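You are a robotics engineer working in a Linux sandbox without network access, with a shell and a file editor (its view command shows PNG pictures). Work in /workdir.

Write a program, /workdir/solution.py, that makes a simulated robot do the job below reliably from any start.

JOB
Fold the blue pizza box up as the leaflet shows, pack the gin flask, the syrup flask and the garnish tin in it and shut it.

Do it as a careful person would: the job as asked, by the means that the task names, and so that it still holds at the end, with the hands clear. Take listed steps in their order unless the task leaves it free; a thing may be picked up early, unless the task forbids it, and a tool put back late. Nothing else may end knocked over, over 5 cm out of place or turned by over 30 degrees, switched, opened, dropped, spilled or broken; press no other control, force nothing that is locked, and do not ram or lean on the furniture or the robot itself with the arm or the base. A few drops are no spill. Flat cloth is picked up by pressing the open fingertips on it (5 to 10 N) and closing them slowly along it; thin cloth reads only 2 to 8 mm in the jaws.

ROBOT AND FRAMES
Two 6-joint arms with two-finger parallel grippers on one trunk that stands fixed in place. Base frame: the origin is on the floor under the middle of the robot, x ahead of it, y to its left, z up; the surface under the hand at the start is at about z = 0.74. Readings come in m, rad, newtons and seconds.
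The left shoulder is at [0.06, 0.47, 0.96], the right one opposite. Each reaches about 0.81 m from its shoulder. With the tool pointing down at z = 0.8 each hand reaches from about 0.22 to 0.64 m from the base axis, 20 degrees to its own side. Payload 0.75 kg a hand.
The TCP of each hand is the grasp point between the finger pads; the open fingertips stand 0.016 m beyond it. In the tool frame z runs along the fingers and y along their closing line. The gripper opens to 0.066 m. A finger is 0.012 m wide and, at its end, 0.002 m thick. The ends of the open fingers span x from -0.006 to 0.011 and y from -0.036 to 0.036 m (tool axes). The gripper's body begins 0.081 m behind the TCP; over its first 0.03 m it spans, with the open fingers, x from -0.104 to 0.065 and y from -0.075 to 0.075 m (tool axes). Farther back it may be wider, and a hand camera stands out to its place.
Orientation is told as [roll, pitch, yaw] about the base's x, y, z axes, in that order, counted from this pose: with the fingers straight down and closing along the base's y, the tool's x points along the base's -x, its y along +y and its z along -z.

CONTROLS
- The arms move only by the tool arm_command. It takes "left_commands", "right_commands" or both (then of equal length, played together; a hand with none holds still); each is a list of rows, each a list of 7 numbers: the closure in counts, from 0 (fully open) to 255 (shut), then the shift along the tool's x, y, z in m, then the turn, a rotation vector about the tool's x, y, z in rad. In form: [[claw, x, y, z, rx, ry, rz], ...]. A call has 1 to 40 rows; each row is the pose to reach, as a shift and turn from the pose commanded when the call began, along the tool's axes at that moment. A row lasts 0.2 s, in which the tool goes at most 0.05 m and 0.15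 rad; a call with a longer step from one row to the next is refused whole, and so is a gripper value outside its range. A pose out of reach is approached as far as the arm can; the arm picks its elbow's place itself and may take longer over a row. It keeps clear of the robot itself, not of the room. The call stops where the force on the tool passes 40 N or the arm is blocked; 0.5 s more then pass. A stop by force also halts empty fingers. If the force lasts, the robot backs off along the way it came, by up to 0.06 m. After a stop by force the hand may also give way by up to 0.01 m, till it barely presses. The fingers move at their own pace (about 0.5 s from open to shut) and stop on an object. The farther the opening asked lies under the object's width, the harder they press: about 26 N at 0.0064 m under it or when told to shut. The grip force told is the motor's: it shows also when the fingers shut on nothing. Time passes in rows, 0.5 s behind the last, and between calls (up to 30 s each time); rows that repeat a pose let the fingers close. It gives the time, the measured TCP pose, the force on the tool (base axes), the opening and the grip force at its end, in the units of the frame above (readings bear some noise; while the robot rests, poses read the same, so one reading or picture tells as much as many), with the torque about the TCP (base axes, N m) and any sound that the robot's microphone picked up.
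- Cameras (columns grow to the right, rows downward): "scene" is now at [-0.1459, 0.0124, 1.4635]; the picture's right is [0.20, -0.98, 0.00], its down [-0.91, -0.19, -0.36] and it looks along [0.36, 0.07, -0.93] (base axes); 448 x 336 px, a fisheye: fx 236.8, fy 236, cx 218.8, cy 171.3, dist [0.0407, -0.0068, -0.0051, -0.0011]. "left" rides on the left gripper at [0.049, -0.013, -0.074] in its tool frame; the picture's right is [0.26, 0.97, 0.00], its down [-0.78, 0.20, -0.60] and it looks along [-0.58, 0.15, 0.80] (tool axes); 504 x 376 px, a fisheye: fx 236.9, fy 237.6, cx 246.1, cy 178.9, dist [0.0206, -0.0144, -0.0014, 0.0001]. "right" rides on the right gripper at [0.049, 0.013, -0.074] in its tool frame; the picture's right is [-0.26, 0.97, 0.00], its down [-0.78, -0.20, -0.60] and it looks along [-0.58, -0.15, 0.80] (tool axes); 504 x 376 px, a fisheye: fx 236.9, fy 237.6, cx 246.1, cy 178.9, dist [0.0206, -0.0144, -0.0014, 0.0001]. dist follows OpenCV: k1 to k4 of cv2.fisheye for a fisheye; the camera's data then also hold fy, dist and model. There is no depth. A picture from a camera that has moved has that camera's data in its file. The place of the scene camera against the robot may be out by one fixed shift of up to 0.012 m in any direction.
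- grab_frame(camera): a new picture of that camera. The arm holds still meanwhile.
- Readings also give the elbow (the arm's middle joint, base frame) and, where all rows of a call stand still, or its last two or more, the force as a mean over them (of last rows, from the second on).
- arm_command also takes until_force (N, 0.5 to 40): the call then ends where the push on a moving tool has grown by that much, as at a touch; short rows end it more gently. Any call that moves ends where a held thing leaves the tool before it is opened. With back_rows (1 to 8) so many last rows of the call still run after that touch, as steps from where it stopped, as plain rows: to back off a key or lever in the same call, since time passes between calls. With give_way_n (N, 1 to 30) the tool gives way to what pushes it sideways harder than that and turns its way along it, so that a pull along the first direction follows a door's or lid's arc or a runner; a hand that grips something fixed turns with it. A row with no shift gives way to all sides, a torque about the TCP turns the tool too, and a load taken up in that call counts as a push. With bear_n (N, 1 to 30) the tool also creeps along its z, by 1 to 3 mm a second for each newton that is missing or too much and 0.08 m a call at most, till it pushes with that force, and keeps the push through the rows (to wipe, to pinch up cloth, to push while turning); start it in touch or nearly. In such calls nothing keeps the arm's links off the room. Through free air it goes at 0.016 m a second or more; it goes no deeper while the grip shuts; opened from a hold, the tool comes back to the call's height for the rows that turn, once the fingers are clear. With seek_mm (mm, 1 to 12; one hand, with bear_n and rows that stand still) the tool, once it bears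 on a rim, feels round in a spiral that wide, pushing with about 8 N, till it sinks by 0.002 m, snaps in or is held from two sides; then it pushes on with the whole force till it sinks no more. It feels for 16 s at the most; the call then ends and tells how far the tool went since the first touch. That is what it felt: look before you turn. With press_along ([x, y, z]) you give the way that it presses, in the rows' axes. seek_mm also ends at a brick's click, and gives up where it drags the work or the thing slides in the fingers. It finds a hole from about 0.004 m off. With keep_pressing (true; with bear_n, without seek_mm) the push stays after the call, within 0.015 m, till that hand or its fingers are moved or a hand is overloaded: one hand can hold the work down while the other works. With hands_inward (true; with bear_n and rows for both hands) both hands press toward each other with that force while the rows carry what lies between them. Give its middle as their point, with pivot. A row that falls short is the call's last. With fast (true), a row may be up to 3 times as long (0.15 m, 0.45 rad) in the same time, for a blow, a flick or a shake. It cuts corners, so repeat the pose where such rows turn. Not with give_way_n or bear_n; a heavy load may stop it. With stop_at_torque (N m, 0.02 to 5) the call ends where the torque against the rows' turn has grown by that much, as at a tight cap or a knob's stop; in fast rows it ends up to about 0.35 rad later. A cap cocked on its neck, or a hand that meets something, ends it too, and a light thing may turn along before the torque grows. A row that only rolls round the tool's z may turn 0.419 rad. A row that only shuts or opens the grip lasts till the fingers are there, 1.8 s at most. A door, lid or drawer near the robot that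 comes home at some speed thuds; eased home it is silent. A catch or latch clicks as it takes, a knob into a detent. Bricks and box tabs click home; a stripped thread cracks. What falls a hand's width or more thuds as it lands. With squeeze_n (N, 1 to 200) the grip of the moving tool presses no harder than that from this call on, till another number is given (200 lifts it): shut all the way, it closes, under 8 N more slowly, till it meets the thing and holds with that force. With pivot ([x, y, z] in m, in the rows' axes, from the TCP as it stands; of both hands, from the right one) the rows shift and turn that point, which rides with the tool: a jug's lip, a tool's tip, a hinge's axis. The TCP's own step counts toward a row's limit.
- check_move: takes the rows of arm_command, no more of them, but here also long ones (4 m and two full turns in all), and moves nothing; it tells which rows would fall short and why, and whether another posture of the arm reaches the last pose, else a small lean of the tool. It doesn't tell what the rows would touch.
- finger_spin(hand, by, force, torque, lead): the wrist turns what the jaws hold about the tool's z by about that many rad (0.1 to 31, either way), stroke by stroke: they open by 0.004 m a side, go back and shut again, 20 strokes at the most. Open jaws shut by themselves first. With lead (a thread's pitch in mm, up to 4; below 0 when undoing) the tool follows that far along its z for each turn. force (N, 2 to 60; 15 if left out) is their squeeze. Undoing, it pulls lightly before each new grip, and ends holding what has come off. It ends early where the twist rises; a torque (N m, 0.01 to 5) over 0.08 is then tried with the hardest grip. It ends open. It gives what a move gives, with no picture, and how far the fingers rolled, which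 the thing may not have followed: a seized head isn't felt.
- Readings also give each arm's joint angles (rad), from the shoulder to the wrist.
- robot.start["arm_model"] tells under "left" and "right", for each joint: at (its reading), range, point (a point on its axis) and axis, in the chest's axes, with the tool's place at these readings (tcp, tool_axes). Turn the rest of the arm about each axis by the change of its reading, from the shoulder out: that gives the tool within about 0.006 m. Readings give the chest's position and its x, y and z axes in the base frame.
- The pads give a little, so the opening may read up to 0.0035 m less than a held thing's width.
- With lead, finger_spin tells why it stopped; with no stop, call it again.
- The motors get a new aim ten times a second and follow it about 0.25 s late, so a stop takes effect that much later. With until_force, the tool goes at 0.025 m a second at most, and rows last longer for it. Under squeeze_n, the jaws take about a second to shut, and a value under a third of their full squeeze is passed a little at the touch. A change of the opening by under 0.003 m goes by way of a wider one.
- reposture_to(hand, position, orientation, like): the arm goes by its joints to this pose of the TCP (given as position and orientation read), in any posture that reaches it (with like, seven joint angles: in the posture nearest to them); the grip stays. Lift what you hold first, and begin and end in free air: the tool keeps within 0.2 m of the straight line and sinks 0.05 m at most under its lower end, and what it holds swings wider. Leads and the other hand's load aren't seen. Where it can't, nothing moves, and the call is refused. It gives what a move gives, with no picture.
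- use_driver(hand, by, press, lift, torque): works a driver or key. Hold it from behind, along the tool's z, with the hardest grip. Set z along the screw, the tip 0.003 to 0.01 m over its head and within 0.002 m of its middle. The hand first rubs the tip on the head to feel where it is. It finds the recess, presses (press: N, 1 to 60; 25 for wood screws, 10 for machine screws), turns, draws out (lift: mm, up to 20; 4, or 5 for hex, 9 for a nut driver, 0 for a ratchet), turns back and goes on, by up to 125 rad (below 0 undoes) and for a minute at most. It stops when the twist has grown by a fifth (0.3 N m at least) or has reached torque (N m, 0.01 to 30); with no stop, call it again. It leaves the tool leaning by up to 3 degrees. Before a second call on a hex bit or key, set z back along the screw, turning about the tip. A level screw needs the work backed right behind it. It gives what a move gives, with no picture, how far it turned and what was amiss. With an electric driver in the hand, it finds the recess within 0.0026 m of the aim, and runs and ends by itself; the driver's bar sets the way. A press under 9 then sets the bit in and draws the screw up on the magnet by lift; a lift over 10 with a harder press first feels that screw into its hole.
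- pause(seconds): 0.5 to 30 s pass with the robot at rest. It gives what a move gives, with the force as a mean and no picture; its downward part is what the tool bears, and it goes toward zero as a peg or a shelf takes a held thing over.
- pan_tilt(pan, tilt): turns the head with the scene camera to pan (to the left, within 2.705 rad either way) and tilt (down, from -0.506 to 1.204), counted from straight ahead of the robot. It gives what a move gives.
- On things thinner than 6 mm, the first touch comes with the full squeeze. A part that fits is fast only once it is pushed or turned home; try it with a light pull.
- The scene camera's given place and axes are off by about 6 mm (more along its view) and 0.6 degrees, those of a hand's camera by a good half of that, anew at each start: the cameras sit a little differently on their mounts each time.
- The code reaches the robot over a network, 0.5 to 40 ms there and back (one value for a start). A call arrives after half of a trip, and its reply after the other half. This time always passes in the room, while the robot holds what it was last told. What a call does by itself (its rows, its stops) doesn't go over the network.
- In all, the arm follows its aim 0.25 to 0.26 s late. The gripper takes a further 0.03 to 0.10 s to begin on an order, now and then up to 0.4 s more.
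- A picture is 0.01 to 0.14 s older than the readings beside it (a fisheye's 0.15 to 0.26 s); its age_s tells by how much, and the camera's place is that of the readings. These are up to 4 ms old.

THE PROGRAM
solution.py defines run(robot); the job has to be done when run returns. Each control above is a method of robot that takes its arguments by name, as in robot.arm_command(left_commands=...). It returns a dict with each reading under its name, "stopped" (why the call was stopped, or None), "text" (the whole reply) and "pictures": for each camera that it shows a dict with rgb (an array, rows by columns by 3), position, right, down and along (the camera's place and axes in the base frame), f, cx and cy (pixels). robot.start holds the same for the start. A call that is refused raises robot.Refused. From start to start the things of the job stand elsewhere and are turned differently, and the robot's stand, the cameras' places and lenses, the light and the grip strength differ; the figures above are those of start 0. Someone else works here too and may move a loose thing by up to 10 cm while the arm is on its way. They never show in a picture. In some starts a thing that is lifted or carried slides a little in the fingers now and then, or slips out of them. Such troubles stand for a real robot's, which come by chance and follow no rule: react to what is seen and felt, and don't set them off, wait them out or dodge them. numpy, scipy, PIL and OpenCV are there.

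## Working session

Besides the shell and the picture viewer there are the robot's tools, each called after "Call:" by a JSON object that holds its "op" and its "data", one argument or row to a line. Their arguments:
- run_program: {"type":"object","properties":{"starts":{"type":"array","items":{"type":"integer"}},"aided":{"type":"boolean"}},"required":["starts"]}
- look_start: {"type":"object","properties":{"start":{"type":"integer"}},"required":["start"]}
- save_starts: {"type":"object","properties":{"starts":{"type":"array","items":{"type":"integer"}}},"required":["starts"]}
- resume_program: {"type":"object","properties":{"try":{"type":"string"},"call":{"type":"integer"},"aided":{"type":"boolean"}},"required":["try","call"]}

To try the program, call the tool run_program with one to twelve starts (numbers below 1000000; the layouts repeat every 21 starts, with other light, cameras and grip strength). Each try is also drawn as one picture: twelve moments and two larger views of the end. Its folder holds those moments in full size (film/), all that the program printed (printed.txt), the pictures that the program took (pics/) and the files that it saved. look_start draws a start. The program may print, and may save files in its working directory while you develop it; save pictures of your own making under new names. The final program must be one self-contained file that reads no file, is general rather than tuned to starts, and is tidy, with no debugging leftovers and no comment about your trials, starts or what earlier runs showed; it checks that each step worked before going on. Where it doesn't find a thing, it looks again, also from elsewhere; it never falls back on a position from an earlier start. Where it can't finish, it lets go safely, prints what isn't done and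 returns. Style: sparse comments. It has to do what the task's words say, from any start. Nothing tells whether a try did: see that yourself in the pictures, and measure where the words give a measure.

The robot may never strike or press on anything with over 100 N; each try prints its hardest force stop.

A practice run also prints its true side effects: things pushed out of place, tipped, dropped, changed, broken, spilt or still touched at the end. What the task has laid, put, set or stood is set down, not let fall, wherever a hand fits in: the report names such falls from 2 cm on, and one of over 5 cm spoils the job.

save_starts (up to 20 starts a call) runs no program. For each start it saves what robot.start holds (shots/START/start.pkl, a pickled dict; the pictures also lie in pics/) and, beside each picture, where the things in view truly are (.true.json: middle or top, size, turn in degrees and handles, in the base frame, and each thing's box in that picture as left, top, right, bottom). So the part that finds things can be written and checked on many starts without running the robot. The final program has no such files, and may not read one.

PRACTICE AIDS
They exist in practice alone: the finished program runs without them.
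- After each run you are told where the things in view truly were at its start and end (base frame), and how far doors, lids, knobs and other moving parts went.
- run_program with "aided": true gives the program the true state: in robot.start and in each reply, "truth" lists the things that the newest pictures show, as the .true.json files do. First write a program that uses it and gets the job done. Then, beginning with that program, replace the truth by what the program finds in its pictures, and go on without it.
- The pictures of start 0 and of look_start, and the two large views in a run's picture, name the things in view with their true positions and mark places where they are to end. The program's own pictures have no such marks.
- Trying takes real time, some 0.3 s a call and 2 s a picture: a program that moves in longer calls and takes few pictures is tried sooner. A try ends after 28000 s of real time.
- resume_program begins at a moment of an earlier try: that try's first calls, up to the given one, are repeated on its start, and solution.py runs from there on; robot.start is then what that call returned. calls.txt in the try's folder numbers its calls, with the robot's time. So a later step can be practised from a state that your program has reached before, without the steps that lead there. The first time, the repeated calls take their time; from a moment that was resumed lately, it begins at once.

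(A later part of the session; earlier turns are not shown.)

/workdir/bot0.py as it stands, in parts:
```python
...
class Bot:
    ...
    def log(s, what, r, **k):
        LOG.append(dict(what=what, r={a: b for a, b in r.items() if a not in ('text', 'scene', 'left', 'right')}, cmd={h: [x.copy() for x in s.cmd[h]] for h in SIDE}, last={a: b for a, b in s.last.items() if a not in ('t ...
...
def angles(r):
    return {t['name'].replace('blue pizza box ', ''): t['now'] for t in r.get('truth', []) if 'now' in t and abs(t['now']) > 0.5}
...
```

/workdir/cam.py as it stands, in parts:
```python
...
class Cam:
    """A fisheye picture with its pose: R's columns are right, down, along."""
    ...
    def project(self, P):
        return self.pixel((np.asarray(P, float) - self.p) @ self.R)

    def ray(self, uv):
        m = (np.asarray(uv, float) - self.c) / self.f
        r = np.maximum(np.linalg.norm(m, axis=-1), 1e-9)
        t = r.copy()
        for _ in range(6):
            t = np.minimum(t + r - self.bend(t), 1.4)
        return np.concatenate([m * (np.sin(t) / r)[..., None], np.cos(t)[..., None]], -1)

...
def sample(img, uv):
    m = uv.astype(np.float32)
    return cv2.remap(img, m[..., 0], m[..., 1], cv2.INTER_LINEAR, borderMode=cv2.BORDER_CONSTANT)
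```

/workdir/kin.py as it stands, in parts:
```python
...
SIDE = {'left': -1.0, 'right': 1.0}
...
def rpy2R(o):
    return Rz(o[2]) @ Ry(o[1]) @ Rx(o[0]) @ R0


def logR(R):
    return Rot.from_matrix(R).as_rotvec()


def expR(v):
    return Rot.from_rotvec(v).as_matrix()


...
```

View /workdir/v/a.png

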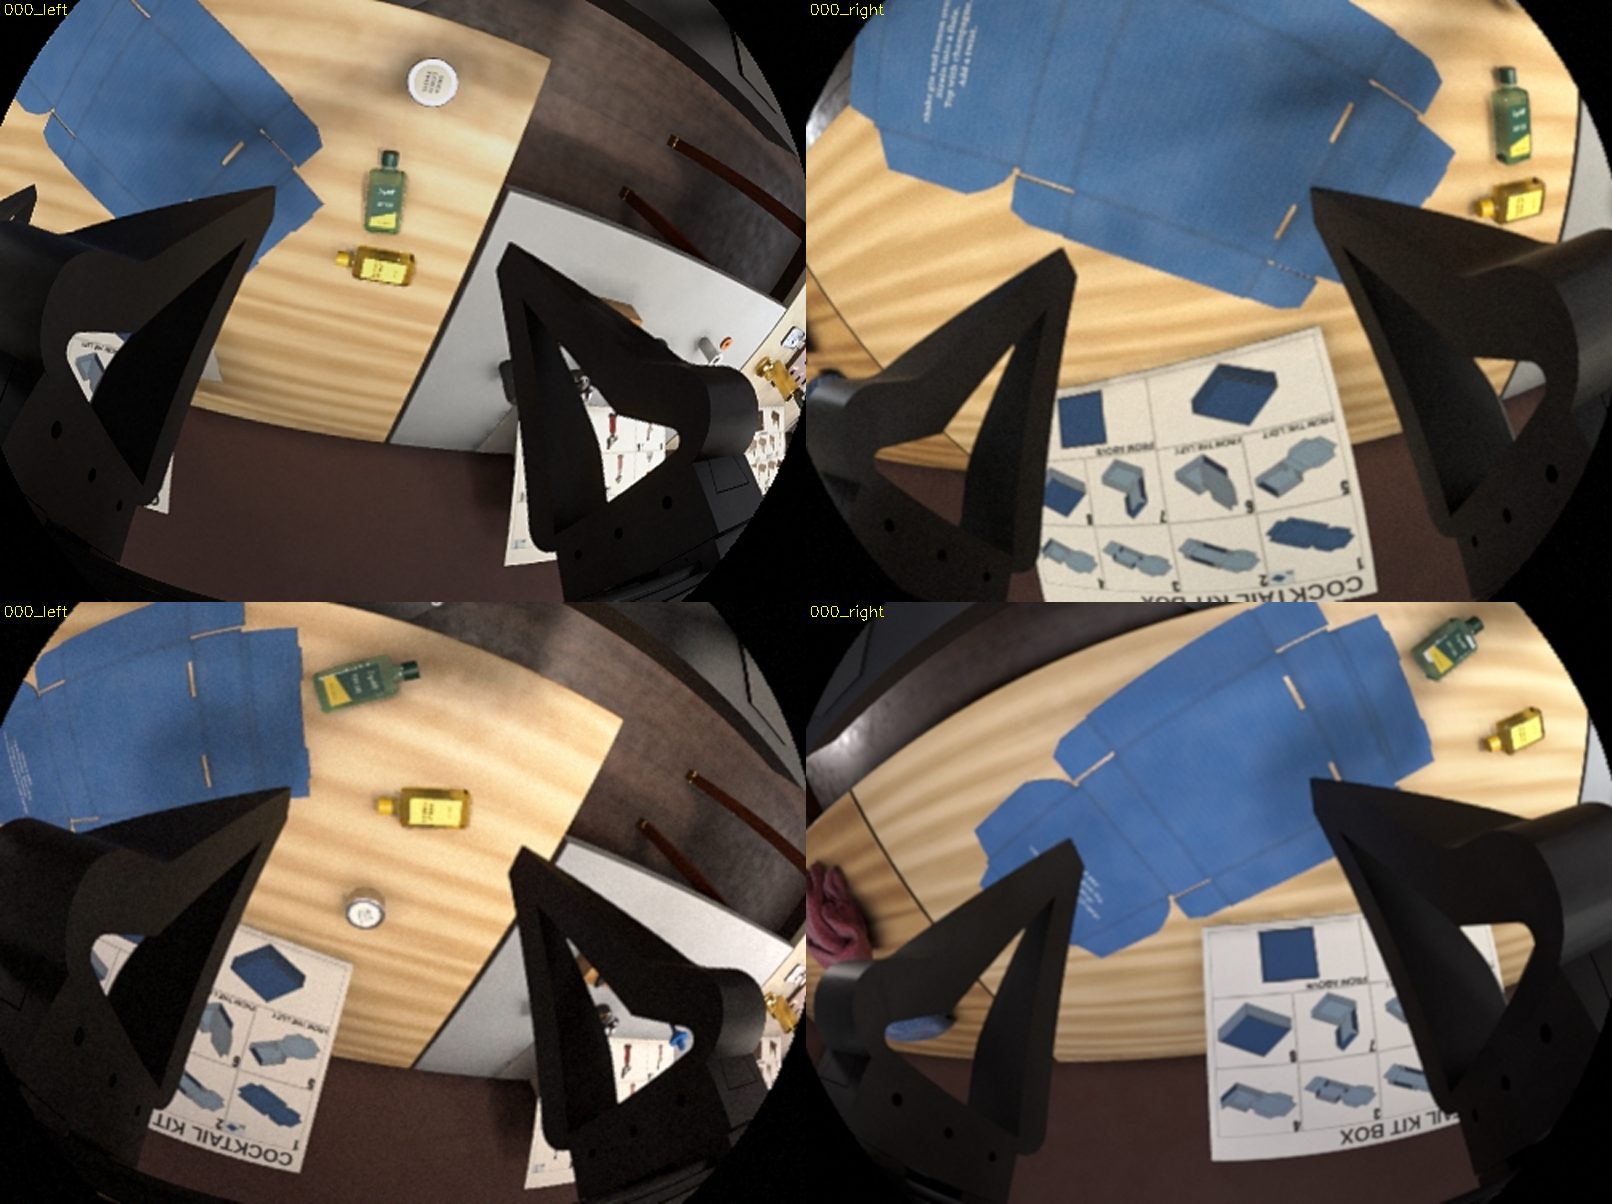

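```bash
cd /workdir && cat > tips2.py <<'EOF'
exec(open('kin.py').read()); exec(open('cam.py').read())
import pickle
from scipy.optimize import least_squares
np.set_printoptions(suppress=True, linewidth=200, precision=2)
# per finger: outer edge point, upper corner, lower corner, inner edge point (start 0)
T={'right':[[(130,172),(160,155),(168.5,172),(161,217)],[(360,125),(315.5,116.5),(317,138),(337,183)]],
   'left':[[(127,125),(171,116),(171,137),(150,182)],[(349,169),(318,151),(311,168),(319,213)]]}
def corners(c,poly):
    g=cv2.GaussianBlur(c.rgb.max(2).astype(np.float32),(0,0),0.6)
    poly=np.array(poly,float); cen=poly.mean(0); P=[];N=[];K=[]
    for k in range(3):
        a,b=poly[k],poly[k+1]; t=(b-a)/np.linalg.norm(b-a); n=np.array([-t[1],t[0]]); n*=np.sign(n@((a+b)/2-cen))
        for s in np.linspace(0.12,0.88,12): P.append(a+(b-a)*s);N.append(n);K.append(k)
    P=np.array(P);N=np.array(N);K=np.array(K)
    sh=np.stack(np.meshgrid(np.arange(-28,29),np.arange(-28,29)),-1).reshape(-1,2)
    i=sample(g,(P-2.5*N)[None]+sh[:,None]); o=sample(g,(P+2.5*N)[None]+sh[:,None])
    sc=(np.clip((o-i)/(i+15),-1,1.5)).mean(1); P=P+sh[sc.argmax()]
    s=np.arange(-7,7.01,0.5); V=sample(g,P[:,None]+N[:,None]*s[None,:,None])
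    j=np.argmax(V[:,8:-4]-V[:,4:-8],1); ar=np.arange(len(j)); prof=V[ar[:,None],j[:,None]+np.arange(13)]
    lo=prof[:,:2].mean(1); hi=prof[:,-2:].mean(1)
    d=s[j]-0.25+0.5*np.clip((hi[:,None]-prof)/(hi-lo+1e-6)[:,None],0,1).sum(1)
    U=P+N*d[:,None]; L=[]
    for k in range(3):
        vx,vy,x0,y0=cv2.fitLine(U[K==k].astype(np.float32),cv2.DIST_HUBER,0,0.01,0.01).ravel(); L.append(np.array([-vy,vx,vy*x0-vx*y0]))
    C=[np.cross(L[0],L[1]),np.cross(L[1],L[2])]
    return np.array([x[:2]/x[2] for x in C]),sc.max(),U,K
data=[]
for i in range(20):
    L=pickle.load(open(f'runs/{"006" if i<10 else "007"}_start{i}/log.pkl','rb'))
    for h in SIDE:
        e=L[0]
        c=Cam(e['r']['pictures'][h]); l=e['last']; R=rpy2R(l[h+'_orientation']); c.p=R.T@(c.p-l[h+'_position']); c.R=R.T@c.R
        o=[corners(c,p) for p in T[h]]
        data.append((h,i,c,np.vstack([x[0] for x in o]),[x[1] for x in o],[x[2] for x in o]))
pickle.dump([(d[0],d[1],d[2].p,d[2].R,d[3],d[4],d[5]) for d in data],open('tips2.pkl','wb'))
for h in SIDE:
    dd=[d for d in data if d[0]==h]
    print(h,np.mean([d[2].p for d in dd],0)*1000,np.std([d[2].p for d in dd],0)*1000)
    for d in dd: print(d[1],d[3].ravel().round(1),np.round(d[4],2),(d[2].p*1000).round(1))
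EOF
python3 tips2.py
```

```text
left [ 48.55 -12.93 -72.19] [0.63 0.36 0.34]
0 [172.6 114.3 170.6 136.  318.2 150.1 309.6 168.1] [1.42 1.5 ] [ 48.1 -12.9 -72.6]
1 [182.2 113.8 178.8 135.7 325.9 151.2 317.2 168.7] [1.46 1.44] [ 47.7 -13.3 -72. ]
2 [175.7 118.2 173.6 139.2 314.7 150.9 309.2 164.3] [1.5  1.47] [ 49.  -13.  -72.5]
3 [179.8 107.9 177.2 129.8 326.6 145.9 318.1 164.4] [1.49 1.5 ] [ 49.4 -12.6 -71.6]
4 [186.1 109.3 183.7 129.9 323.4 143.9 317.7 158.4] [1.22 1.5 ] [ 47.9 -13.  -72.4]
5 [165.7 115.  163.4 137.2 317.4 150.9 308.5 169.4] [1.48 1.5 ] [ 47.5 -13.2 -72. ]
6 [168.2 108.9 166.  131.1 319.5 146.4 310.9 164.8] [1.48 1.5 ] [ 48.2 -12.6 -72.3]
7 [169.7 108.8 167.3 131.3 319.9 143.3 311.4 162.7] [1.49 1.29] [ 49.3 -12.6 -71.8]
8 [170.4 122.6 169.2 142.8 315.3 157.7 306.9 175. ] [1.3 1.5] [ 47.6 -13.3 -72. ]
9 [172.7 119.3 170.2 139.3 313.5 152.9 305.5 169.6] [1.35 1.5 ] [ 48.8 -12.9 -72.7]
10 [180.9 122.  178.6 142.4 323.2 156.8 314.6 173.4] [1.47 1.5 ] [ 48.9 -12.1 -71.7]
11 [181.8 112.7 180.4 131.2 323.9 148.4 315.7 165.7] [1.39 1.5 ] [ 48.9 -12.6 -72.6]
12 [176.6 103.6 170.3 127.8 320.4 141.7 312.  159.6] [1.32 1.5 ] [ 49.  -12.8 -72.1]
13 [183.2 116.  183.2 135.9 323.2 151.4 314.9 168.4] [1.29 1.5 ] [ 48.8 -12.5 -72.5]
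14 [177.  110.8 174.6 131.4 318.3 146.1 310.2 163.2] [1.49 1.5 ] [ 49.3 -12.8 -72.4]
15 [176.4 124.1 173.8 145.9 318.5 158.6 309.  177. ] [1.46 1.41] [ 48.5 -13.2 -72.7]
16 [177.5 117.6 175.  139.6 325.7 154.8 316.6 172.9] [1.5 1.5] [ 49.5 -12.9 -72.3]
17 [174.6 117.  172.7 137.3 318.2 151.7 309.7 169.2] [1.5  1.44] [ 47.9 -13.2 -71.9]
18 [168.6  98.8 166.1 123.3 328.5 140.3 319.4 156. ] [1.26 1.45] [ 47.8 -13.4 -71.7]
19 [166.4 116.7 163.4 139.  314.3 153.4 305.8 171.4] [1.36 1.5 ] [ 48.8 -13.6 -71.8]
right [ 48.62  12.86 -73.93] [0.51 1.11 0.54]
0 [159.6 153.4 169.1 172.  314.2 115.4 316.6 138.5] [1.5  1.39] [ 48.4  11.8 -74.2]
1 [164.6 146.3 173.5 164.4 314.  108.5 316.9 130.8] [1.5  1.49] [ 48.7  11.3 -73.9]
2 [167.  147.3 175.7 165.5 314.5 110.3 316.5 131.8] [1.5  1.37] [ 49.5  13.3 -73.9]
3 [169.1 151.4 177.6 169.4 315.1 115.5 317.4 137.5] [1.5 1.5] [ 48.2  14.4 -74.3]
4 [170.  149.1 178.4 167.2 315.4 114.2 316.9 134. ] [1.5 1.5] [ 48.7  11.5 -74. ]
5 [170.7 149.9 178.9 167.7 316.7 115.1 319.  137.3] [1.5 1.5] [ 48.1  11.6 -73.9]
6 [170.2 152.5 179.2 170.8 319.7 115.3 322.1 136.7] [1.5  1.49] [ 48.  12. -74.]
7 [162.9 145.3 172.1 163.7 313.9 106.9 316.4 129.7] [1.5  1.48] [ 48.6  14.2 -74.4]
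8 [163.9 147.5 173.7 166.6 320.3 107.6 323.1 131.9] [1.5  1.33] [ 48.8  11.6 -74. ]
9 [167.6 138.7 177.4 158.2 329.6  98.2 331.9 122.2] [1.5  1.37] [ 49.   13.8 -74.1]
10 [170.2 144.1 179.  162.6 322.  107.2 324.1 130. ] [1.5  1.44] [ 47.6  13.9 -73.9]
11 [167.  156.1 176.6 174.5 319.9 118.1 321.8 139.8] [1.5 1.5] [ 48.2  13.9 -74. ]
12 [166.6 147.  175.6 165.6 317.9 110.2 320.2 133. ] [1.5  1.42] [ 48.8  14.3 -74.1]
13 [169.9 150.7 178.  168.9 314.3 114.2 316.8 135.7] [1.5  1.47] [ 47.8  13.3 -74.1]
14 [171.6 141.1 180.3 159.7 317.8 104.9 319.9 126.2] [1.5 1.5] [ 48.9  14.2 -74.2]
15 [166.3 146.4 174.8 163.3 310.3 109.9 311.9 130.2] [1.5 1.5] [ 49.6  12.9 -73.7]
16 [172.2 146.  180.6 163.8 316.2 109.9 318.7 131.6] [1.5  1.46] [ 48.9  13.7 -73.9]
17 [176.2 145.1 184.9 162.6 322.4 108.7 324.5 129.9] [1.5 1.5] [ 48.9  11.6 -74.2]
18 [169.1 155.2 178.2 173.1 320.7 118.1 323.  140.5] [1.5  1.42] [ 49.   11.5 -74.2]
19 [172.  141.6 180.5 158.4 308.6 106.5 311.3 127.2] [1.5 1.5] [ 48.7  12.4 -71.7]
```

```bash
cd /workdir && cat > tips3.py <<'EOF'
exec(open('kin.py').read()); exec(open('cam.py').read())
import pickle
from scipy.optimize import least_squares
np.set_printoptions(suppress=True, linewidth=200, precision=2)
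data=pickle.load(open('tips2.pkl','rb'))
s=pickle.load(open('shots/0/start.pkl','rb')); c=Cam(s['pictures']['right'])
Rm={};Pm={}
for h in SIDE:
    dd=[d for d in data if d[0]==h]
    Rm[h]=Rot.from_matrix([d[3] for d in dd]).mean().as_matrix(); Pm[h]=np.mean([d[2] for d in dd],0)
    print(h,np.round(Rm[h],4).tolist())
    print(np.array([np.degrees(logR(d[3]@Rm[h].T)) for d in dd]).T)
# fit tip corners with per-start camera shift
def res(z):
    C=np.array([[z[0],-z[2],z[3]],[z[1],-z[2],z[4]],[z[0],z[2],z[3]],[z[1],z[2],z[4]]])/1000
    out=[]
    for k,d in enumerate(data):
        x=z[5+6*k:11+6*k]; c.p=Pm[d[0]]+x[:3]/1000; c.R=expR(np.radians(x[3:]))@Rm[d[0]]
        out+=[(c.project(C)-d[4]).ravel()/0.5,x[:3]/2.5,x[3:]/0.35]
    return np.concatenate(out)
o=least_squares(res,np.r_[6,-6,33,16,16,np.zeros(240)],loss='soft_l1')
print(o.x[:5]); X=o.x[5:].reshape(-1,6); r=o.fun.reshape(40,-1)[:,:8]*0.5
for k in (0,1): print(X[k::2].mean(0),X[k::2].std(0),np.median(r[k::2],0),r[k::2].std(0))
EOF
python3 tips3.py
```

```text
left [[0.2561, -0.7757, -0.5768], [0.9666, 0.2055, 0.1529], [-0.0001, -0.5968, 0.8024]]
[[-0.02  0.01  0.05  0.09  0.07  0.02 -0.13 -0.05 -0.04  0.03  0.08  0.01 -0.07  0.05  0.03  0.04 -0.02  0.01 -0.1  -0.04]
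 [-0.04 -0.04  0.08 -0.11  0.1  -0.1   0.02 -0.02 -0.03  0.03 -0.06  0.06  0.06 -0.08  0.01  0.06  0.02 -0.06  0.03  0.08]
 [ 0.07  0.   -0.01  0.07  0.    0.06 -0.03  0.03 -0.11  0.11 -0.08 -0.12  0.01 -0.    0.06 -0.02 -0.12  0.08 -0.01  0.01]]
right [[-0.2558, -0.7757, -0.5769], [0.9667, -0.2053, -0.1525], [-0.0002, -0.5967, 0.8024]]
[[ 0.03 -0.05 -0.    0.13  0.02  0.08 -0.06 -0.07 -0.01  0.02  0.06 -0.02 -0.08  0.08  0.    0.01 -0.06  0.02 -0.05 -0.06]
 [-0.04 -0.07  0.06 -0.04  0.01 -0.12 -0.06  0.09  0.02 -0.06  0.04  0.04  0.06 -0.01 -0.02  0.04  0.04 -0.08  0.03  0.07]
 [ 0.01  0.05 -0.02  0.09  0.07  0.05 -0.1   0.01 -0.08  0.09 -0.07 -0.06  0.02 -0.01  0.06 -0.04 -0.08  0.02  0.02 -0.04]]
[13.43  4.46 28.99  6.87  6.87]
[ 0.91  1.3  -1.55  0.02  0.01 -0.15] [2.69 1.83 2.53 0.13 0.05 0.25] [ 0.11  0.17 -0.14 -0.15  0.18 -0.22 -0.07 -0.06] [0.6  0.41 0.64 0.59 0.32 0.44 0.45 1.06]
[-1.06 -1.16  1.68 -0.05 -0.01  0.16] [1.87 1.41 3.09 0.08 0.05 0.17] [-0.05 -0.13  0.05  0.02 -0.17  0.28  0.19 -0.09] [0.12 0.18 0.12 0.17 0.18 0.26 0.18 0.37]
```

```bash
cd /workdir && cut -c1-190 runs/008_start3/printed.txt | head -70; ls runs/008_start3/pics; cat an1.py | head -40
```

```text
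2.7 r cmd [ 400. -250.  950.] err [-3.3  0.7 -6.1] [-1.   1.6  0. ] F [13.0, 8.4, 0.0] op 0.066  
5.2 l cmd [333.5 -59.8 853.1] err [-1.2  8.4 -1.4] [1.4 0.1 0.4] F [-7.5, 14.0, 3.1] op 0.0  
6.3 l cmd [333.5 -59.8 768.1] err [-0.2  3.4  3.6] [ 0.4 -0.2 -0.3] F [-0.1, -1.7, 4.9] op 0.0  
7.0 l cmd [333.5 -59.8 758.1] err [-0.1  2.9  6.7] [ 0.1 -0.3 -0.1] F [-2.7, 3.3, 8.0] op 0.0  
7.7 l cmd [333.5 -59.8 753.1] err [ 0.7  1.8 11.6] [-0.2 -0.6 -0.1] F [-8.5, 13.7, 14.8] op 0.0  
8.4 l cmd [333.5 -59.8 748.1] err [ 1.9  0.  16.4] [-0.7 -0.8 -0. ] F [-8.2, 14.2, 16.6] op 0.0  
9.1 l cmd [333.5 -59.8 743.1] err [ 3.2 -2.7 21.3] [-1.2 -1.  -0. ] F [-8.5, 15.3, 20.0] op 0.0  
9.8 l cmd [333.5 -59.8 738.1] err [ 4.4 -4.6 26.1] [-1.8 -1.3 -0. ] F [-9.0, 16.9, 23.2] op 0.0  
[[-0.10452846 -0.98484328 -0.1384107 ]
 [-0.9945219   0.1035112   0.01454755]
 [-0.          0.1391731  -0.99026807]]
12.6 r cmd [ 475.6 -163.4  820.4] err [-1.8 -2.7  4.1] [-0.3  0.2 -0.4] F [-16.1, -10.3, 0.6] op 0.066  
13.5 r cmd [ 475.6 -163.4  770.4] err [-0.2  1.   8.1] [-0.  -0.1 -0.2] F [2.4, 1.6, 4.1] op 0.066  
14.2 r cmd [ 475.6 -163.4  760.4] err [-0.2  0.6  7.4] [-0.  -0.1 -0.2] F [0.3, 0.0, 4.7] op 0.066  
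14.9 r cmd [ 475.6 -163.4  755.4] err [-0.1  0.6  6.7] [-0.  -0.1 -0.1] F [1.9, 1.1, 5.3] op 0.066  
15.6 r cmd [ 475.6 -163.4  750.4] err [-0.   0.7 10.4] [-0.  -0.1 -0.2] F [-0.1, -0.2, 9.0] op 0.0654  
16.3 r cmd [ 467.7 -162.6  752.4] err [ 7.4 -0.5  7.9] [ 0.5 -1.  -0.3] F [20.3, 11.8, 4.2] op 0.066  
([0.357, -0.13, 0.741], 174.0, 0) {}
17.1 r cmd [ 462.7 -162.1  752.4] err [ 9.7 -1.5  7.9] [ 0.5 -1.2 -0.2] F [21.2, 11.0, 4.8] op 0.066  
([0.357, -0.13, 0.741], 174.0, 0) {}
17.8 r cmd [ 457.7 -161.5  752.4] err [10.9 -2.8  7.7] [ 0.4 -1.2 -0.3] F [20.8, 10.9, 4.4] op 0.066  
([0.357, -0.13, 0.741], 174.0, 0) {}
18.5 r cmd [ 452.8 -161.   752.4] err [12.7 -3.6  7.8] [ 0.5 -1.4 -0.3] F [23.6, 10.2, 2.3] op 0.066  
([0.357, -0.13, 0.741], 174.0, 0) {}
19.2 r cmd [ 452.8 -161.   760.4] err [11.4 -5.4 -0. ] [ 0.1 -1.1 -0.3] F [21.5, 8.7, -1.0] op 0.066  
([0.356, -0.131, 0.741], 173.0, 0) {}
19.9 r cmd [ 452.8 -161.   768.4] err [ 8.  -9.1 -7.6] [-0.7 -0.3 -0.6] F [23.1, 7.6, -7.0] op 0.066  
([0.354, -0.132, 0.741], 172.0, 0) {}
20.6 r cmd [ 451.8 -160.9  775.4] err [  6.7 -11.3 -11.7] [-1.3  0.2 -0.8] F [22.1, 6.7, -9.2] op 0.066  
([0.352, -0.133, 0.741], 171.0, 0) {'left side': 3.5}
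21.3 r cmd [ 448.8 -160.6  782.4] err [  7.5 -13.6 -12.9] [-1.5  0.4 -1.2] F [22.9, 5.9, -10.7] op 0.066  
([0.351, -0.134, 0.741], 171.0, 0) {'left side': 9.6}
22.1 r cmd [ 442.8 -159.9  788.4] err [  9.5 -17.3 -14.6] [-1.8  0.6 -1.6] F [24.6, 4.8, -10.1] op 0.066  
([0.348, -0.135, 0.741], 170.0, 0) {'left side': 14.4}
22.8 r cmd [ 432.9 -158.9  792.4] err [ -3.5  -4.3 -12.2] [-1.2  1.5 -0. ] F [14.9, 10.9, -7.0] op 0.066  
([0.346, -0.136, 0.741], 168.0, 0) {}
23.5 r cmd [ 418.  -157.3  795.4] err [ -3.7  -4.3 -11.1] [-1.3  1.5  0.1] F [14.6, 10.9, -5.6] op 0.066  
([0.346, -0.136, 0.741], 168.0, 0) {}
24.2 r cmd [ 408.  -156.2  795.4] err [ -3.4  -4.5 -10.8] [-1.3  1.5  0.1] F [13.4, 10.9, -6.8] op 0.066  
([0.346, -0.136, 0.741], 168.0, 0) {}
{}
25.1 r cmd [ 447.8 -160.5  795.4] err [-3.4 -0.5  3.8] [-0.1  0.2 -0.2] F [-13.7, -10.1, 2.4] op 0.066  
([0.346, -0.136, 0.741], 168.0, 0) {}
26.0 r cmd [ 398.1 -155.1  795.4] err [ -2.5  -3.3 -10. ] [-1.3  1.5  0.2] F [13.4, 10.9, -5.1] op 0.066  
([0.346, -0.136, 0.741], 168.0, 0) {}
27.0 r cmd [ 447.8 -160.5  795.4] err [-4.4 -0.2  4.3] [-0.1  0.2 -0.2] F [-12.9, -10.4, 1.5] op 0.066  
([0.346, -0.136, 0.741], 168.0, 0) {}
27.9 r cmd [ 388.1 -154.1  790.4] err [ -2.6  -3.3 -10. ] [-1.3  1.5  0.2] F [12.2, 10.6, -6.6] op 0.066  
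([0.346, -0.136, 0.741], 168.0, 0) {}
28.8 r cmd [ 447.8 -160.5  795.4] err [-3.6 -1.   3.8] [-0.1  0.2 -0.2] F [-13.8, -9.6, 2.6] op 0.066  
([0.346, -0.136, 0.741], 168.0, 0) {}
29.7 r cmd [ 378.2 -153.   782.4] err [-1.6 -4.8 -9.8] [-1.3  1.5  0.2] F [11.9, 9.6, -6.9] op 0.066  
([0.346, -0.136, 0.741], 168.0, 0) {}
30.7 r cmd [ 447.8 -160.5  795.4] err [-1.8 -0.2  4.6] [-0.1  0.2 -0.2] F [-14.7, -10.9, 2.1] op 0.066  
([0.346, -0.136, 0.741], 168.0, 0) {}
{}
{}
{}
000_left.json
000_left.png
000_right.json
000_right.png
000_scene.json
000_scene.png
011_left.json
011_left.png
015_right.json
015_right.png
024_right.json
024_right.png
034_right.json
034_right.png
035_scene.json
035_scene.png
050_right.json
050_right.png
051_left.json
051_left.png
from kin import *
import pickle,sys
np.set_printoptions(suppress=True, linewidth=200, precision=1)
L=pickle.load(open(sys.argv[1]+'/log.pkl','rb'))
h='right'; qp=None; X=[];Y=[]
for e in L:
    if e['what'] not in('move','pause'): continue
    r=e['r']; q=ik(h,np.array(r[h+'_position']),rpy2R(r[h+'_orientation']),q6(r,h)); q0=q6(r,h)
    qc=ik(h,*e['cmd'][h],q0)
    J=fk(h,q0,True)[2]; tau=J.T@np.r_[r[h+'_contact_force'],r[h+'_ft_torque']]
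    dq=qc-qp if qp is not None else qc*0; qp=qc
    X.append(q0-qc);Y.append(tau)
    if len(X)<62: print(e['what'][0],'dq',np.round(dq*1000).astype(int),'err',(q0-qc)*1000,'tau',np.round(tau,2).tolist())
X=np.array(X);Y=np.array(Y)
for j in range(6):
    c=np.polyfit(X[:,j],Y[:,j],1); print(j,c.tolist(),np.std(Y[:,j]-np.polyval(c,X[:,j])))
```

```bash
cd /workdir && python3 an1.py runs/005_start1 | cut -c1-170 | awk 'NR<=24 || NR>62'; python3 an1.py runs/008_start3 | tail -6
```

```text
m dq [0 0 0 0 0 0] err [  0.7   9.3 -13.4   0.   17.5  -3.3] tau [-0.08, 0.74, 0.74, 0.05, 0.08, -0.03]
m dq [-564  229  603  685 -951  103] err [  7.2  -8.2 -12.5 -10.5  17.9  12.8] tau [-0.09, -2.55, -2.42, 0.42, -0.28, -0.03]
p dq [0 0 0 0 0 0] err [  4.2  -7.2 -12.5  -3.5  15.9  10.8] tau [0.16, -2.2, -1.88, 0.31, -0.09, -0.05]
p dq [0 0 0 0 0 0] err [  4.2  -7.2 -10.5  -3.5  15.9  10.8] tau [0.08, -2.02, -1.27, 0.19, 0.15, -0.06]
m dq [  584   570 -1309 -1038  1173 -1207] err [-3.2 -2.2 -0.6  6.   9.6 -2.2] tau [-1.49, 2.95, 5.71, 0.45, 4.93, -0.04]
p dq [0 0 0 0 0 0] err [-3.2 -1.2 -3.6  6.  11.6 -3.2] tau [-1.62, 1.83, 4.55, 0.19, 4.27, 0.0]
p dq [0 0 0 0 0 0] err [-1.2 -1.2 -5.6  4.  11.6 -3.2] tau [-1.24, 1.94, 3.87, 0.24, 3.4, -0.02]
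m dq [-781 -457  755  688 -369 1038] err [  3.   38.6 -14.5  -3.2  21.1  -6.2] tau [-0.71, -0.2, -4.76, 0.38, -3.34, 0.0]
p dq [0 0 0 0 0 0] err [  2.   36.6 -11.5  -0.2  17.1  -6.2] tau [-0.79, -0.08, -4.67, 0.34, -3.4, -0.0]
p dq [0 0 0 0 0 0] err [ 2.  33.6 -9.5 -0.2 17.1 -6.2] tau [-0.96, 0.59, -3.34, 0.0, -2.77, -0.03]
m dq [ 442 -129  537   75 -675  364] err [-1.  14.8 -3.5 -6.7 18.   3.2] tau [-0.47, 0.18, -3.85, 0.2, -2.22, -0.11]
p dq [0 0 0 0 0 0] err [ 1.  14.8 -0.5 -6.7 13.   5.2] tau [-0.97, 0.31, -3.3, 0.0, -1.96, -0.07]
p dq [0 0 0 0 0 0] err [ 1.  12.8  1.5 -6.7 13.   5.2] tau [-1.06, 0.19, -2.92, -0.08, -1.73, -0.09]
m dq [   40   158  -726  -474   877 -1712] err [ 0.3  0.8 -7.4  3.6 14.4  6.1] tau [-0.28, 1.42, 4.92, 0.18, 3.05, -0.01]
p dq [0 0 0 0 0 0] err [  1.3   4.8 -14.4   1.6  19.4   3.1] tau [-0.23, 0.81, 3.13, 0.11, 1.95, 0.05]
p dq [0 0 0 0 0 0] err [  1.3   4.8 -14.4   1.6  19.4   3.1] tau [-0.35, 0.8, 2.51, 0.02, 1.5, 0.02]
m dq [  -1  104  167  -41 -379  636] err [  1.6  -0.8 -17.4   6.6  21.8 -11.5] tau [-0.36, -2.26, -1.75, -0.13, -0.07, 0.01]
p dq [0 0 0 0 0 0] err [  1.6  -0.8 -10.4   6.6  11.8  -9.5] tau [-0.18, -2.11, -2.0, -0.06, -0.34, 0.02]
p dq [0 0 0 0 0 0] err [ 1.6  0.2 -6.4  6.6 11.8 -9.5] tau [0.12, -1.35, -1.13, 0.07, -0.07, -0.0]
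m dq [ -91 -242  307  205 -247 -584] err [ -0.   29.6 -17.2  -5.9  27.3   3.7] tau [-0.03, -0.19, -4.63, 0.06, -2.87, -0.04]
p dq [0 0 0 0 0 0] err [ -2.   28.6 -13.2  -1.9  25.3   2.7] tau [-0.1, 0.1, -3.93, 0.08, -2.49, 0.01]
p dq [0 0 0 0 0 0] err [ -2.   26.6 -12.2  -1.9  23.3   2.7] tau [0.11, 0.26, -3.38, 0.09, -2.24, -0.01]
m dq [ 338  300 -626  273  647 1869] err [-4.6  0.5 -0.3 -6.2  8.1 -8.1] tau [1.07, 1.91, 5.35, -0.75, 3.67, -0.01]
p dq [0 0 0 0 0 0] err [-2.6  0.5 -2.3 -6.2 10.1 -4.1] tau [0.65, 1.56, 4.63, -0.73, 3.23, -0.01]
1 [15.773820798578766, 0.217708844908491] 1.5488531305811581
2 [201.1588639310018, 0.8052145917929946] 2.8533851758664572
3 [21.910079938333702, -0.03022718587672388] 0.2664228122227143
4 [-180.91588148925595, 2.694502167995037] 2.059786786468259
5 [0.9247434583189498, -0.0072950915559449585] 0.042088193589287594
0 [175.2465244549134, -0.11407206132651916] 0.38468286943572483
1 [48.05151113659306, -1.2824130964438933] 2.4548657510099736
2 [441.2465161756997, -0.6385143335028273] 1.4880402137907782
3 [68.72820701250285, 0.0013165516661454949] 0.13325113853784118
4 [77.11807340540241, -2.5791631236033865] 2.780237816912595
5 [13.518908952008301, -0.008857352038144493] 0.046273102319910685
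```

```bash
cd /workdir && cat an2.py; python3 an2.py | cut -c1-200 | head -40
```

```text
from kin import *
import pickle,sys
np.set_printoptions(suppress=True, linewidth=200, precision=1)
L=pickle.load(open('runs/005_start1/log.pkl','rb')); F=pickle.load(open('fit5.pkl','rb'))
h='right';k=0;qp=None;dq=None
for e in L:
    if e['what']=='move' and e['h']==h:
        q=q6(e['r'],h); dq=q-qp if qp is not None else q*0; qp=q
    if e['what']!='pic': continue
    p0,Rr,p,R,n,er=F[k];k+=1
    l=e['last']; pt=np.array(l[h+'_position']); dR=R@Rr.T; ptt=p+dR@(pt-p0)
    J=fk(h,q,True)[2]; d=np.linalg.solve(J,np.r_[ptt-pt,logR(dR)])
    print(n,round(er,2),'dtcp',(ptt-pt)*1000,'dq',np.degrees(d),'dir',np.sign(dq).astype(int),'q',q)
195 0.09 dtcp [-2.8  5.7  7.2] dq [ 1.1 -0.6 -1.3 -3.5  2.3  2.2] dir [0 0 0 0 0 0] q [0.3 0.4 2.  0.7 0.6 1. ]
230 0.2 dtcp [ 2.4 -2.4 -1.6] dq [-0.4  1.  -1.5  0.   1.1  1.8] dir [ 1  1 -1 -1  1 -1] q [ 0.9  1.   0.7 -0.3  1.8 -0.2]
213 0.23 dtcp [ 1.1  5.9 -2.6] dq [ 1.1  1.4 -2.  -0.9  1.4  0.2] dir [-1 -1  1  1 -1  1] q [0.1 0.6 1.4 0.3 1.4 0.8]
208 0.43 dtcp [ 8.7 -6.   1.5] dq [-1.6  0.9 -2.1 -0.7  2.8 -0.6] dir [ 1 -1  1  1 -1  1] q [0.6 0.4 1.9 0.4 0.8 1.2]
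324 0.19 dtcp [-0.9  3.  -3.2] dq [ 0.3  0.9 -0.8  0.1  0.6  3.3] dir [ 1  1 -1 -1  1 -1] q [ 0.6  0.6  1.2 -0.1  1.6 -0.5]
171 0.09 dtcp [-1.2  2.8  3. ] dq [ 0.6  0.1 -0.8 -0.5  1.1  0.7] dir [ 0  1  1 -1 -1  1] q [ 0.6  0.7  1.4 -0.1  1.3  0.1]
203 0.2 dtcp [ 2.4  2.4 -4.6] dq [ 0.7  1.5 -1.6 -1.6  1.   3. ] dir [-1 -1  1  1 -1 -1] q [ 0.5  0.5  1.7  0.1  1.  -0.5]
387 0.18 dtcp [ 7.1 -5.6 -2.6] dq [-0.6  0.6 -0.8 -1.2  0.8 -1.5] dir [ 1  1 -1  1  1  1] q [0.9 0.7 1.1 0.4 1.7 1.4]
311 0.21 dtcp [ 0.4 10.1  0.2] dq [ 1.6  1.8 -2.8  0.3  3.1  2.5] dir [-1 -1  1 -1 -1 -1] q [ 0.6  0.2  2.1 -0.4  0.8  0.2]
314 0.25 dtcp [ 5.6 -7.4 -3.6] dq [-0.3  0.3 -0.1 -2.1  0.2 -1.3] dir [ 1  1 -1  1  1  1] q [0.7 0.5 1.4 0.3 1.5 0.8]
165 0.15 dtcp [ 1.   0.5 -0.7] dq [ 0.1  0.9 -1.5 -0.6  1.6  1.9] dir [ 1  1  1 -1 -1 -1] q [ 0.8  0.6  1.4  0.2  1.2 -0.3]
178 0.21 dtcp [-1.8  6.3  1.6] dq [ 0.5 -0.1 -0.3  0.5 -0.2  0.5] dir [-1  1 -1 -1  1  1] q [ 0.7  1.1  0.6 -0.2  1.9 -0.1]
310 0.18 dtcp [ 2.1 -0.7 -5.2] dq [ 0.2  2.3 -3.2 -0.9  2.4 -0.6] dir [-1 -1  1  1 -1  1] q [0.5 0.8 0.9 0.4 1.7 1.5]
264 0.26 dtcp [ 5.5  2.7 -2.3] dq [-0.1  2.4 -3.6 -0.2  2.7  2.2] dir [ 1 -1  1 -1 -1 -1] q [ 0.7  0.6  1.3 -0.   1.3  0.6]
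168 0.19 dtcp [-3.  13.3 -4.2] dq [ 2.  -0.3  1.2 -0.7 -1.7  1.9] dir [-1  1 -1 -1  1 -1] q [ 0.3  0.8  1.  -0.1  1.9  0.5]
234 0.17 dtcp [ 7.9  1.5 -0.2] dq [ 0.6  2.5 -3.9 -2.2  3.2  1.5] dir [-1 -1  1  1 -1  1] q [0.2 0.2 2.  0.5 1.  0.5]
308 0.19 dtcp [ 7.6 -9.7  3. ] dq [-1.5 -0.5  0.4  0.5  1.  -0.8] dir [ 1  1 -1 -1  1  1] q [1.  0.7 1.4 0.1 1.1 1.2]
229 0.24 dtcp [-4.   3.3 -4.3] dq [ 0.8  1.4 -2.4 -1.4  1.8  1.9] dir [-1  1 -1  1  1 -1] q [0.6 1.  0.7 0.5 1.4 1.1]
275 0.28 dtcp [ 5.2  4.1 -0.2] dq [ 0.1  1.6 -2.3 -0.   1.6  0.7] dir [ 0 -1  1 -1 -1 -1] q [0.6 0.2 1.9 0.1 0.9 0.9]
345 0.28 dtcp [4.3 7.3 0.2] dq [ 0.8  1.3 -1.8 -0.2  0.8  3.5] dir [-1 -1  1 -1 -1 -1] q [ 0.5  0.1  2.1 -0.1  0.9  0.1]
262 0.22 dtcp [-0.9 -3.7  0.1] dq [-0.  -0.1  0.1 -0.8  0.6 -0.9] dir [ 1  1 -1  1  1  1] q [0.6 0.8 1.  0.2 1.4 1.3]
280 0.12 dtcp [11.2 -8.1 -2.1] dq [-1.9  0.5 -0.8  1.4  1.8 -3. ] dir [ 1 -1  1 -1 -1  1] q [1.  0.5 1.6 0.2 0.6 2.1]
152 0.26 dtcp [ 1.1  9.6 -0.4] dq [ 1.1  1.3 -2.3 -0.3  1.7  3.4] dir [-1 -1  1 -1  1 -1] q [0.5 0.5 1.8 0.1 0.9 0.1]
218 0.19 dtcp [ 4.2  4.  -3.1] dq [ 0.6  1.7 -1.7 -0.8  0.9 -0.4] dir [-1 -1  1  1 -1  1] q [0.3 0.  2.2 0.2 0.8 1.2]
217 0.2 dtcp [ 0.1 -0.8 -1.5] dq [ 0.2 -0.   0.5 -0.8 -0.3  1.5] dir [ 1  1 -1 -1  1 -1] q [ 1.   0.7  1.1 -0.3  1.3  0.1]
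336 0.22 dtcp [ 6.3 -0.1 -0.7] dq [-0.3  1.1 -1.8 -1.   1.6 -0.9] dir [ 1 -1  1  1 -1  1] q [ 1.   0.5  1.5 -0.   1.   1. ]
```

```bash
cd /workdir && cat > model.py <<'EOF'
from scipy.optimize import least_squares


def pose(p, R=np.eye(3)):
    T = np.eye(4)
    T[:3, :3], T[:3, 3] = R, p
    return T


def apply(T, P):
    return np.asarray(P, float) @ T[:3, :3].T + T[:3, 3]


def mirrored(half):
    return half + [(-x, y) for x, y in half[::-1]]


def make_panels():
    """Panel name -> (parent, hinge point, outward way, outline) of the flat blank, in mm."""
    out = {'base': (None, (0, 0), (0, 1), mirrored([(91.5, -96.5), (91.5, 96.5)]))}
    out['front'] = ('base', (0, 96.5), (0, 1), mirrored([(92.3, 96.5), (92.3, 147.6)]))
    out['top'] = ('front', (0, 147.6), (0, 1), mirrored([(90, 147.6), (90, 154.3)]))
    out['inner'] = ('top', (0, 154.3), (0, 1), mirrored([(88.3, 154.3), (86.3, 202), (70, 202), (67, 205), (34, 205), (31, 202)]))
    out['back'] = ('base', (0, -96.5), (0, -1), mirrored([(91, -147.6), (91, -96.5)]))
    out['lid'] = ('back', (0, -147.6), (0, -1), mirrored([(86.8, -330.8), (86.8, -147.6)]))
    out['flap'] = ('lid', (0, -330.8), (0, -1), mirrored([(70, -372), (82, -330.8)]))
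    wing = [(86.8, -323), (128, -306), (128, -198), (120, -182), (113, -171), (105, -162), (97, -156.5), (86.8, -153)]
    for s in (1, -1):
        flip = lambda pts: [(s * x, y) for x, y in pts][::s]
        out['side', s] = ('base', (91.5 * s, 0), (s, 0), flip([(91.5, -93.2), (142.8, -93.2), (142.8, 93.2), (91.5, 93.2)]))
        out['wing', s] = ('lid', (86.8 * s, 0), (s, 0), flip(wing))
        for e, end in ((1, 151.6), (-1, 150.5)):
            ear = [(95, 93.2), (141.3, 93.2), (141.3, 131), (131.5, end), (95, end)]
            out['ear', s, e] = (('side', s), (0, 93.2 * e), (0, e), flip([(x, e * y) for x, y in ear][::e]))
    return out


PANELS = make_panels()
CARD = 0.003


def panel_frames(angles):
    F = {}
    for name, (parent, at, way, _) in PANELS.items():
        if parent is None:
            F[name] = np.eye(4)
            continue
        R = expR(np.array([way[1], -way[0], 0.0]) * angles.get(name, 0.0))
        o = np.array([at[0] / 1000, at[1] / 1000, CARD / 2])
        F[name] = F[parent] @ pose(o - R @ o, R)
    return F


def make_rims():
    rims = {}
    for name, (_, _, _, pts) in PANELS.items():
        pts = np.array(pts, float) / 1000
        P, T, ring = [], [], []
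        for a, b in zip(pts, np.roll(pts, -1, 0)):
            length = np.linalg.norm(b - a)
            n = max(1, int(length / 0.004))
            ring += [a + (b - a) * k / n for k in range(0, n, 3)]
            P += [a + (b - a) * k / n for k in range(1, n)]
            T += [(b - a) / length] * (n - 1)
        rims[name] = [np.c_[v, np.zeros(len(v))] for v in (P, T, ring)]
    return rims


RIMS = make_rims()
UP = np.array([0, 0, CARD])


def box_mask(cam, B, F):
    mask = np.zeros(cam.rgb.shape[:2], np.uint8)
    for name, (_, _, ring) in RIMS.items():
        for k in (0, 0.5, 1):
            uv = cam.project(apply(B @ F[name], ring + UP * k))
            cv2.fillPoly(mask, [np.round(uv * 8).astype(np.int32)], 1, shift=3)
    return mask


def colour_maps(rgb):
    f = cv2.GaussianBlur(rgb.astype(np.float32), (0, 0), 0.7)
    tint, top = f[..., 2] - f[..., 0], f.max(2)
    blue = (tint > 0.22 * top) & (tint > 9)
    other = (tint < 0.05 * top) & (top > 70)
    return tint, blue.astype(np.float32), other.astype(np.float32)


def outline_points(cam, B, F):
    """Rim points on the box's outline in the picture: panel, local point, pixel, outward normal."""
    mask = box_mask(cam, B, F).astype(np.float32)
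    out = []
    for name, (P, T, _) in RIMS.items():
        M = B @ F[name]
        lo, hi = cam.project(apply(M, P)), cam.project(apply(M, P + UP))
        t = cam.project(apply(M, P + T * 1e-4)) - lo
        n = np.c_[-t[:, 1], t[:, 0]] / (np.linalg.norm(t, axis=1)[:, None] + 1e-12)
        seen = (apply(M, P) - cam.p) @ cam.R[:, 2] > 0.42 * np.linalg.norm(apply(M, P) - cam.p, axis=1)
        for nn in (n, -n):
            upper = ((hi - lo) * nn).sum(1) > 0
            uv = np.where(upper[:, None], hi, lo)
            m = sample(mask, uv[:, None] + nn[:, None] * np.array([-1.5, 2.5, 5.0])[None, :, None])
            ok = seen & (m[:, 0] > 0.5) & (m[:, 1:].max(1) < 0.1)
            if ok.any():
                out.append((name, (P + UP * upper[:, None])[ok], uv[ok], nn[ok]))
    return out


def find_edges(maps, uv, n, reach):
    s = np.arange(-reach - 5, reach + 5.01, 0.5)
    U = uv[:, None] + n[:, None] * s[None, :, None]
    V, In, Out = (sample(m, U) for m in maps)
    score = np.minimum(In[:, 3:-15], In[:, 5:-13]) * np.minimum(Out[:, 18:], Out[:, 15:-3]) * (V[:, 7:-11] - V[:, 11:-7])
    i = np.argmax(score * np.exp(-(s[9:-9] / reach) ** 2 / 2), 1)
    k = np.arange(len(i))
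    prof = V[k[:, None], i[:, None] + np.arange(3, 16)]
    hi, lo = prof[:, :2].mean(1), prof[:, -2:].mean(1)
    d = s[i + 3] - 0.25 + 0.5 * np.clip((prof - lo[:, None]) / (hi - lo + 1e-6)[:, None], 0, 1).sum(1)
    return uv + n * d[:, None], score[k, i] > 8


def fit_box(cam, B, angles, free=None, spread=(0.015,) * 3 + (0.06,) * 3, about=None, reaches=(30, 20, 12, 8, 5, 4, 3)):
    """Fits the box's pose and the fold angles named in free (name -> spread) to its outline."""
    free = free or {}
    maps = colour_maps(cam.rgb)
    o = B[:3, 3] if about is None else about
    scale = np.r_[spread, list(free.values())]

    def state(x):
        x = x * scale
        R = expR(x[3:6])
        return pose(o + x[:3] - R @ o, R) @ B, {**angles, **{k: angles.get(k, 0.0) + v for k, v in zip(free, x[6:])}}

    x, good, J = np.zeros(len(scale)), 0, np.eye(len(scale))
    for reach in reaches:
        Bx, ax = state(x)
        obs = []
        for name, P, uv, n in outline_points(cam, Bx, panel_frames(ax)):
            U, ok = find_edges(maps, uv, n, reach)
            if ok.any():
                obs.append((name, P[ok], U[ok], n[ok]))
        if not obs:
            break
        U, n = (np.vstack([o_[k] for o_ in obs]) for k in (2, 3))

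        def gaps(x):
            Bx, ax = state(x)
            F = panel_frames(ax)
            return ((cam.project(np.vstack([apply(Bx @ F[name], P) for name, P, _, _ in obs])) - U) * n).sum(1)

        for _ in range(3):
            r = gaps(x)
            w = 1 / np.sqrt(1 + (r / max(0.7, reach / 5)) ** 2) / max(2.0, reach / 2)
            J = np.vstack([np.array([(gaps(x + 1e-3 * e) - r) * 1e3 * w for e in np.eye(len(x))]).T, np.eye(len(x))])
            x = x - np.linalg.lstsq(J, np.r_[r * w, x], rcond=None)[0]
        good = int((np.abs(gaps(x)) < 1.2).sum())
    sure = np.sqrt(np.diag(np.linalg.inv(J.T @ J))) * scale
    return (*state(x), good, dict(zip(free, sure[6:])))


MOUNT = np.array([[-0.2559, -0.7757, -0.5769], [0.9667, -0.2054, -0.1527], [0.0, -0.5967, 0.8024]])


def mount_guess(h):
    s = SIDE[h]
    return pose([0.0486, 0.0129 * s, -0.074], MOUNT * [[s, 1, 1], [1, s, s], [s, 1, 1]])


def fit_mount(h, pics):
    """Places the hand's camera in the tool frame so that the open fingertips lie where it sees them."""
    M = mount_guess(h)
    cam = Cam(pics[0])
    cam.p, cam.R = M[:3, 3].copy(), M[:3, :3]
    g = cv2.GaussianBlur(np.max([np.asarray(p['rgb']).max(2) for p in pics], 0).astype(np.float32), (0, 0), 0.6)
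    a, b = np.array(TIP[0]), np.array(TIP[1])
    lines = [(a + TIP[2], a), (a, b), (b, b + TIP[3])]
    P = np.array([u + (v - u) * k for u, v in lines for k in np.linspace(0.12, 0.88, 10)])
    T = np.repeat([v - u for u, v in lines], 10, 0)
    P, T = np.r_[P, P * [1, -1, 1]] / 1000, np.r_[T, T * [1, -1, 1]] * 1e-5
    t = cam.project(P + T) - cam.project(P)
    n = np.c_[-t[:, 1], t[:, 0]] / np.linalg.norm(t, axis=1)[:, None] * np.repeat([-1, 1], 30)[:, None]
    grid = np.stack(np.meshgrid(*[np.arange(-10, 10.1, 1.0)] * 2, np.arange(-12, 12.1, 1.5)), -1).reshape(-1, 3) / 1000
    uv = cam.project(P[None] - grid[:, None])
    dark, light = sample(g, uv - 2.5 * n), sample(g, uv + 2.5 * n)
    x = grid[np.clip((light - dark) / (dark + 15), -1, 1.5).mean(1).argmax()]
    s, k = np.arange(-6, 6.01, 0.5), np.arange(len(P))
    uv = cam.project(P - x)
    V = sample(g, uv[:, None] + n[:, None] * s[None, :, None])
    i = np.argmax(V[:, 8:-4] - V[:, 4:-8], 1)
    prof = V[k[:, None], i[:, None] + np.arange(13)]
    lo, hi = prof[:, :2].mean(1), prof[:, -2:].mean(1)
    U = uv + n * (s[i] - 0.25 + 0.5 * np.clip((hi[:, None] - prof) / (hi - lo + 1e-6)[:, None], 0, 1).sum(1))[:, None]
    ok = hi - lo > 25
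    fit = least_squares(lambda x: np.r_[((cam.project(P - x) - U) * n).sum(1)[ok], x / 0.01], x, loss='cauchy', f_scale=0.6, x_scale=0.001)
    M[:3, 3] += fit.x
    return M, int((np.abs(fit.fun[:-3]) < 1).sum())


TIP = [(9.0, 33, 16), (-1.2, 33, 16), (4.0, 7.0, -14.0), (-5.0, 0.0, -16.0)]
EOF
cat > tips4.py <<'EOF'
exec(open('kin.py').read()); exec(open('cam.py').read()); exec(open('model.py').read())
import pickle
np.set_printoptions(suppress=True, linewidth=200, precision=2)
data=pickle.load(open('tips2.pkl','rb'))
s=pickle.load(open('shots/0/start.pkl','rb')); c=Cam(s['pictures']['right'])
# lines: a->a+da (outer), a-b, b->b+db, residual = distance of edge rays from the planes through camera and line
def res(z):
    a=np.array([z[0],33,16]); b=np.array([z[1],33,16]); da=np.array([z[2],z[3],-14]); db=np.array([z[4],0,-16]); out=[]
    for k,d in enumerate(data):
        M=mount_guess(d[0]); x=z[5+3*k:8+3*k]; p=M[:3,3]*1000+x
        for f,sg in enumerate((-1,1)):
            ry=c.ray(d[6][f])@M[:3,:3].T; m=np.array([1,sg,1])
            for j,(u,v) in enumerate(((a,a+da),(a,b),(b,b+db))):
                n=np.cross(u*m-p,v*m-p); out.append(ry[12*j:12*j+12]@n/np.linalg.norm(n)*237)
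        out.append(x/10)
    return np.concatenate(out)
o=least_squares(res,np.r_[9,-1.2,4,7,-5,np.zeros(120)],loss='cauchy',f_scale=0.5,max_nfev=25)
print(o.x[:5],np.median(np.abs(o.fun))); X=o.x[5:].reshape(-1,3)
for k in (0,1): print(X[k::2].mean(0),X[k::2].std(0))
z=o.x; TIP[:]=[(z[0],33,16),(z[1],33,16),(z[2],z[3],-14),(z[4],0,-16)]
for i in range(20):
    L=pickle.load(open(f'runs/{"006" if i<10 else "007"}_start{i}/log.pkl','rb'))
    for j,h in enumerate(SIDE):
        M,n=fit_mount(h,[L[0]['r']['pictures'][h]]); print((M[:3,3]-mount_guess(h)[:3,3])*1000-X[2*i+j],n,end='  ')
    if i%2: print()
EOF
time python3 tips4.py
```

```text
[ 8.6  -1.61  1.95  8.92 -3.22] 0.24048106545105885
[ 1.11 -0.15 -1.49] [3.13 2.18 2.7 ]
[-1.08  0.26  0.11] [2.18 1.66 3.4 ]
[-12.61   2.81  -8.05] 16  [  9.61 -10.62  -8.85] 5  [ -6.6  -13.27   0.65] 13  [11.58 -2.48  0.78] 1  
[-14.21   1.29   3.72] 13  [  9.25 -11.78   2.54] 2  [ 7.23 11.1   2.64] 3  [  9.84 -10.1   -0.94] 6  
[-16.6    5.18  12.32] 16  [ 6.52 -8.31  3.56] 2  [-10.39  -2.73 -12.33] 17  [ 5.   -8.6  12.55] 4  
[ -5.35 -13.09  -9.22] 9  [ 7.48  9.31 -0.59] 3  [-10.82  -4.14   2.23] 20  [11.25  0.15  0.58] 2  
[-4.23  8.03 -8.41] 12  [12.63  0.26 -3.13] 2  [6.79 9.37 1.76] 15  [17.8  -1.01 -7.46] 8  
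[-10.39   8.13 -11.66] 7  [ 0.68 -7.73  0.52] 4  [11.6  11.24 -1.92] 16  [ -5.72 -15.63  -6.17] 13  
[6.26 9.91 3.51] 3  [  9.2  -10.28  -2.04] 5  [-11.82   4.46   1.29] 17  [ 7.93 -9.71 -1.41] 4  
[6.54 9.17 9.42] 15  [10.6   2.58 14.73] 13  [-14.96  -4.76   1.96] 17  [  9.33 -12.04   3.41] 3  
[8.64 9.66 0.28] 3  [ 6.68 -9.27  5.09] 3  [-13.7   -4.28  -0.  ] 20  [11.08  8.16  5.26] 10  
[16.98 -3.28 -3.42] 16  [  9.17 -10.79  -0.84] 4  [-11.41  -2.04 -11.41] 14  [11.57  7.05 19.87] 6  
real	0m39.554s
user	0m40.827s
sys	0m0.543s
```

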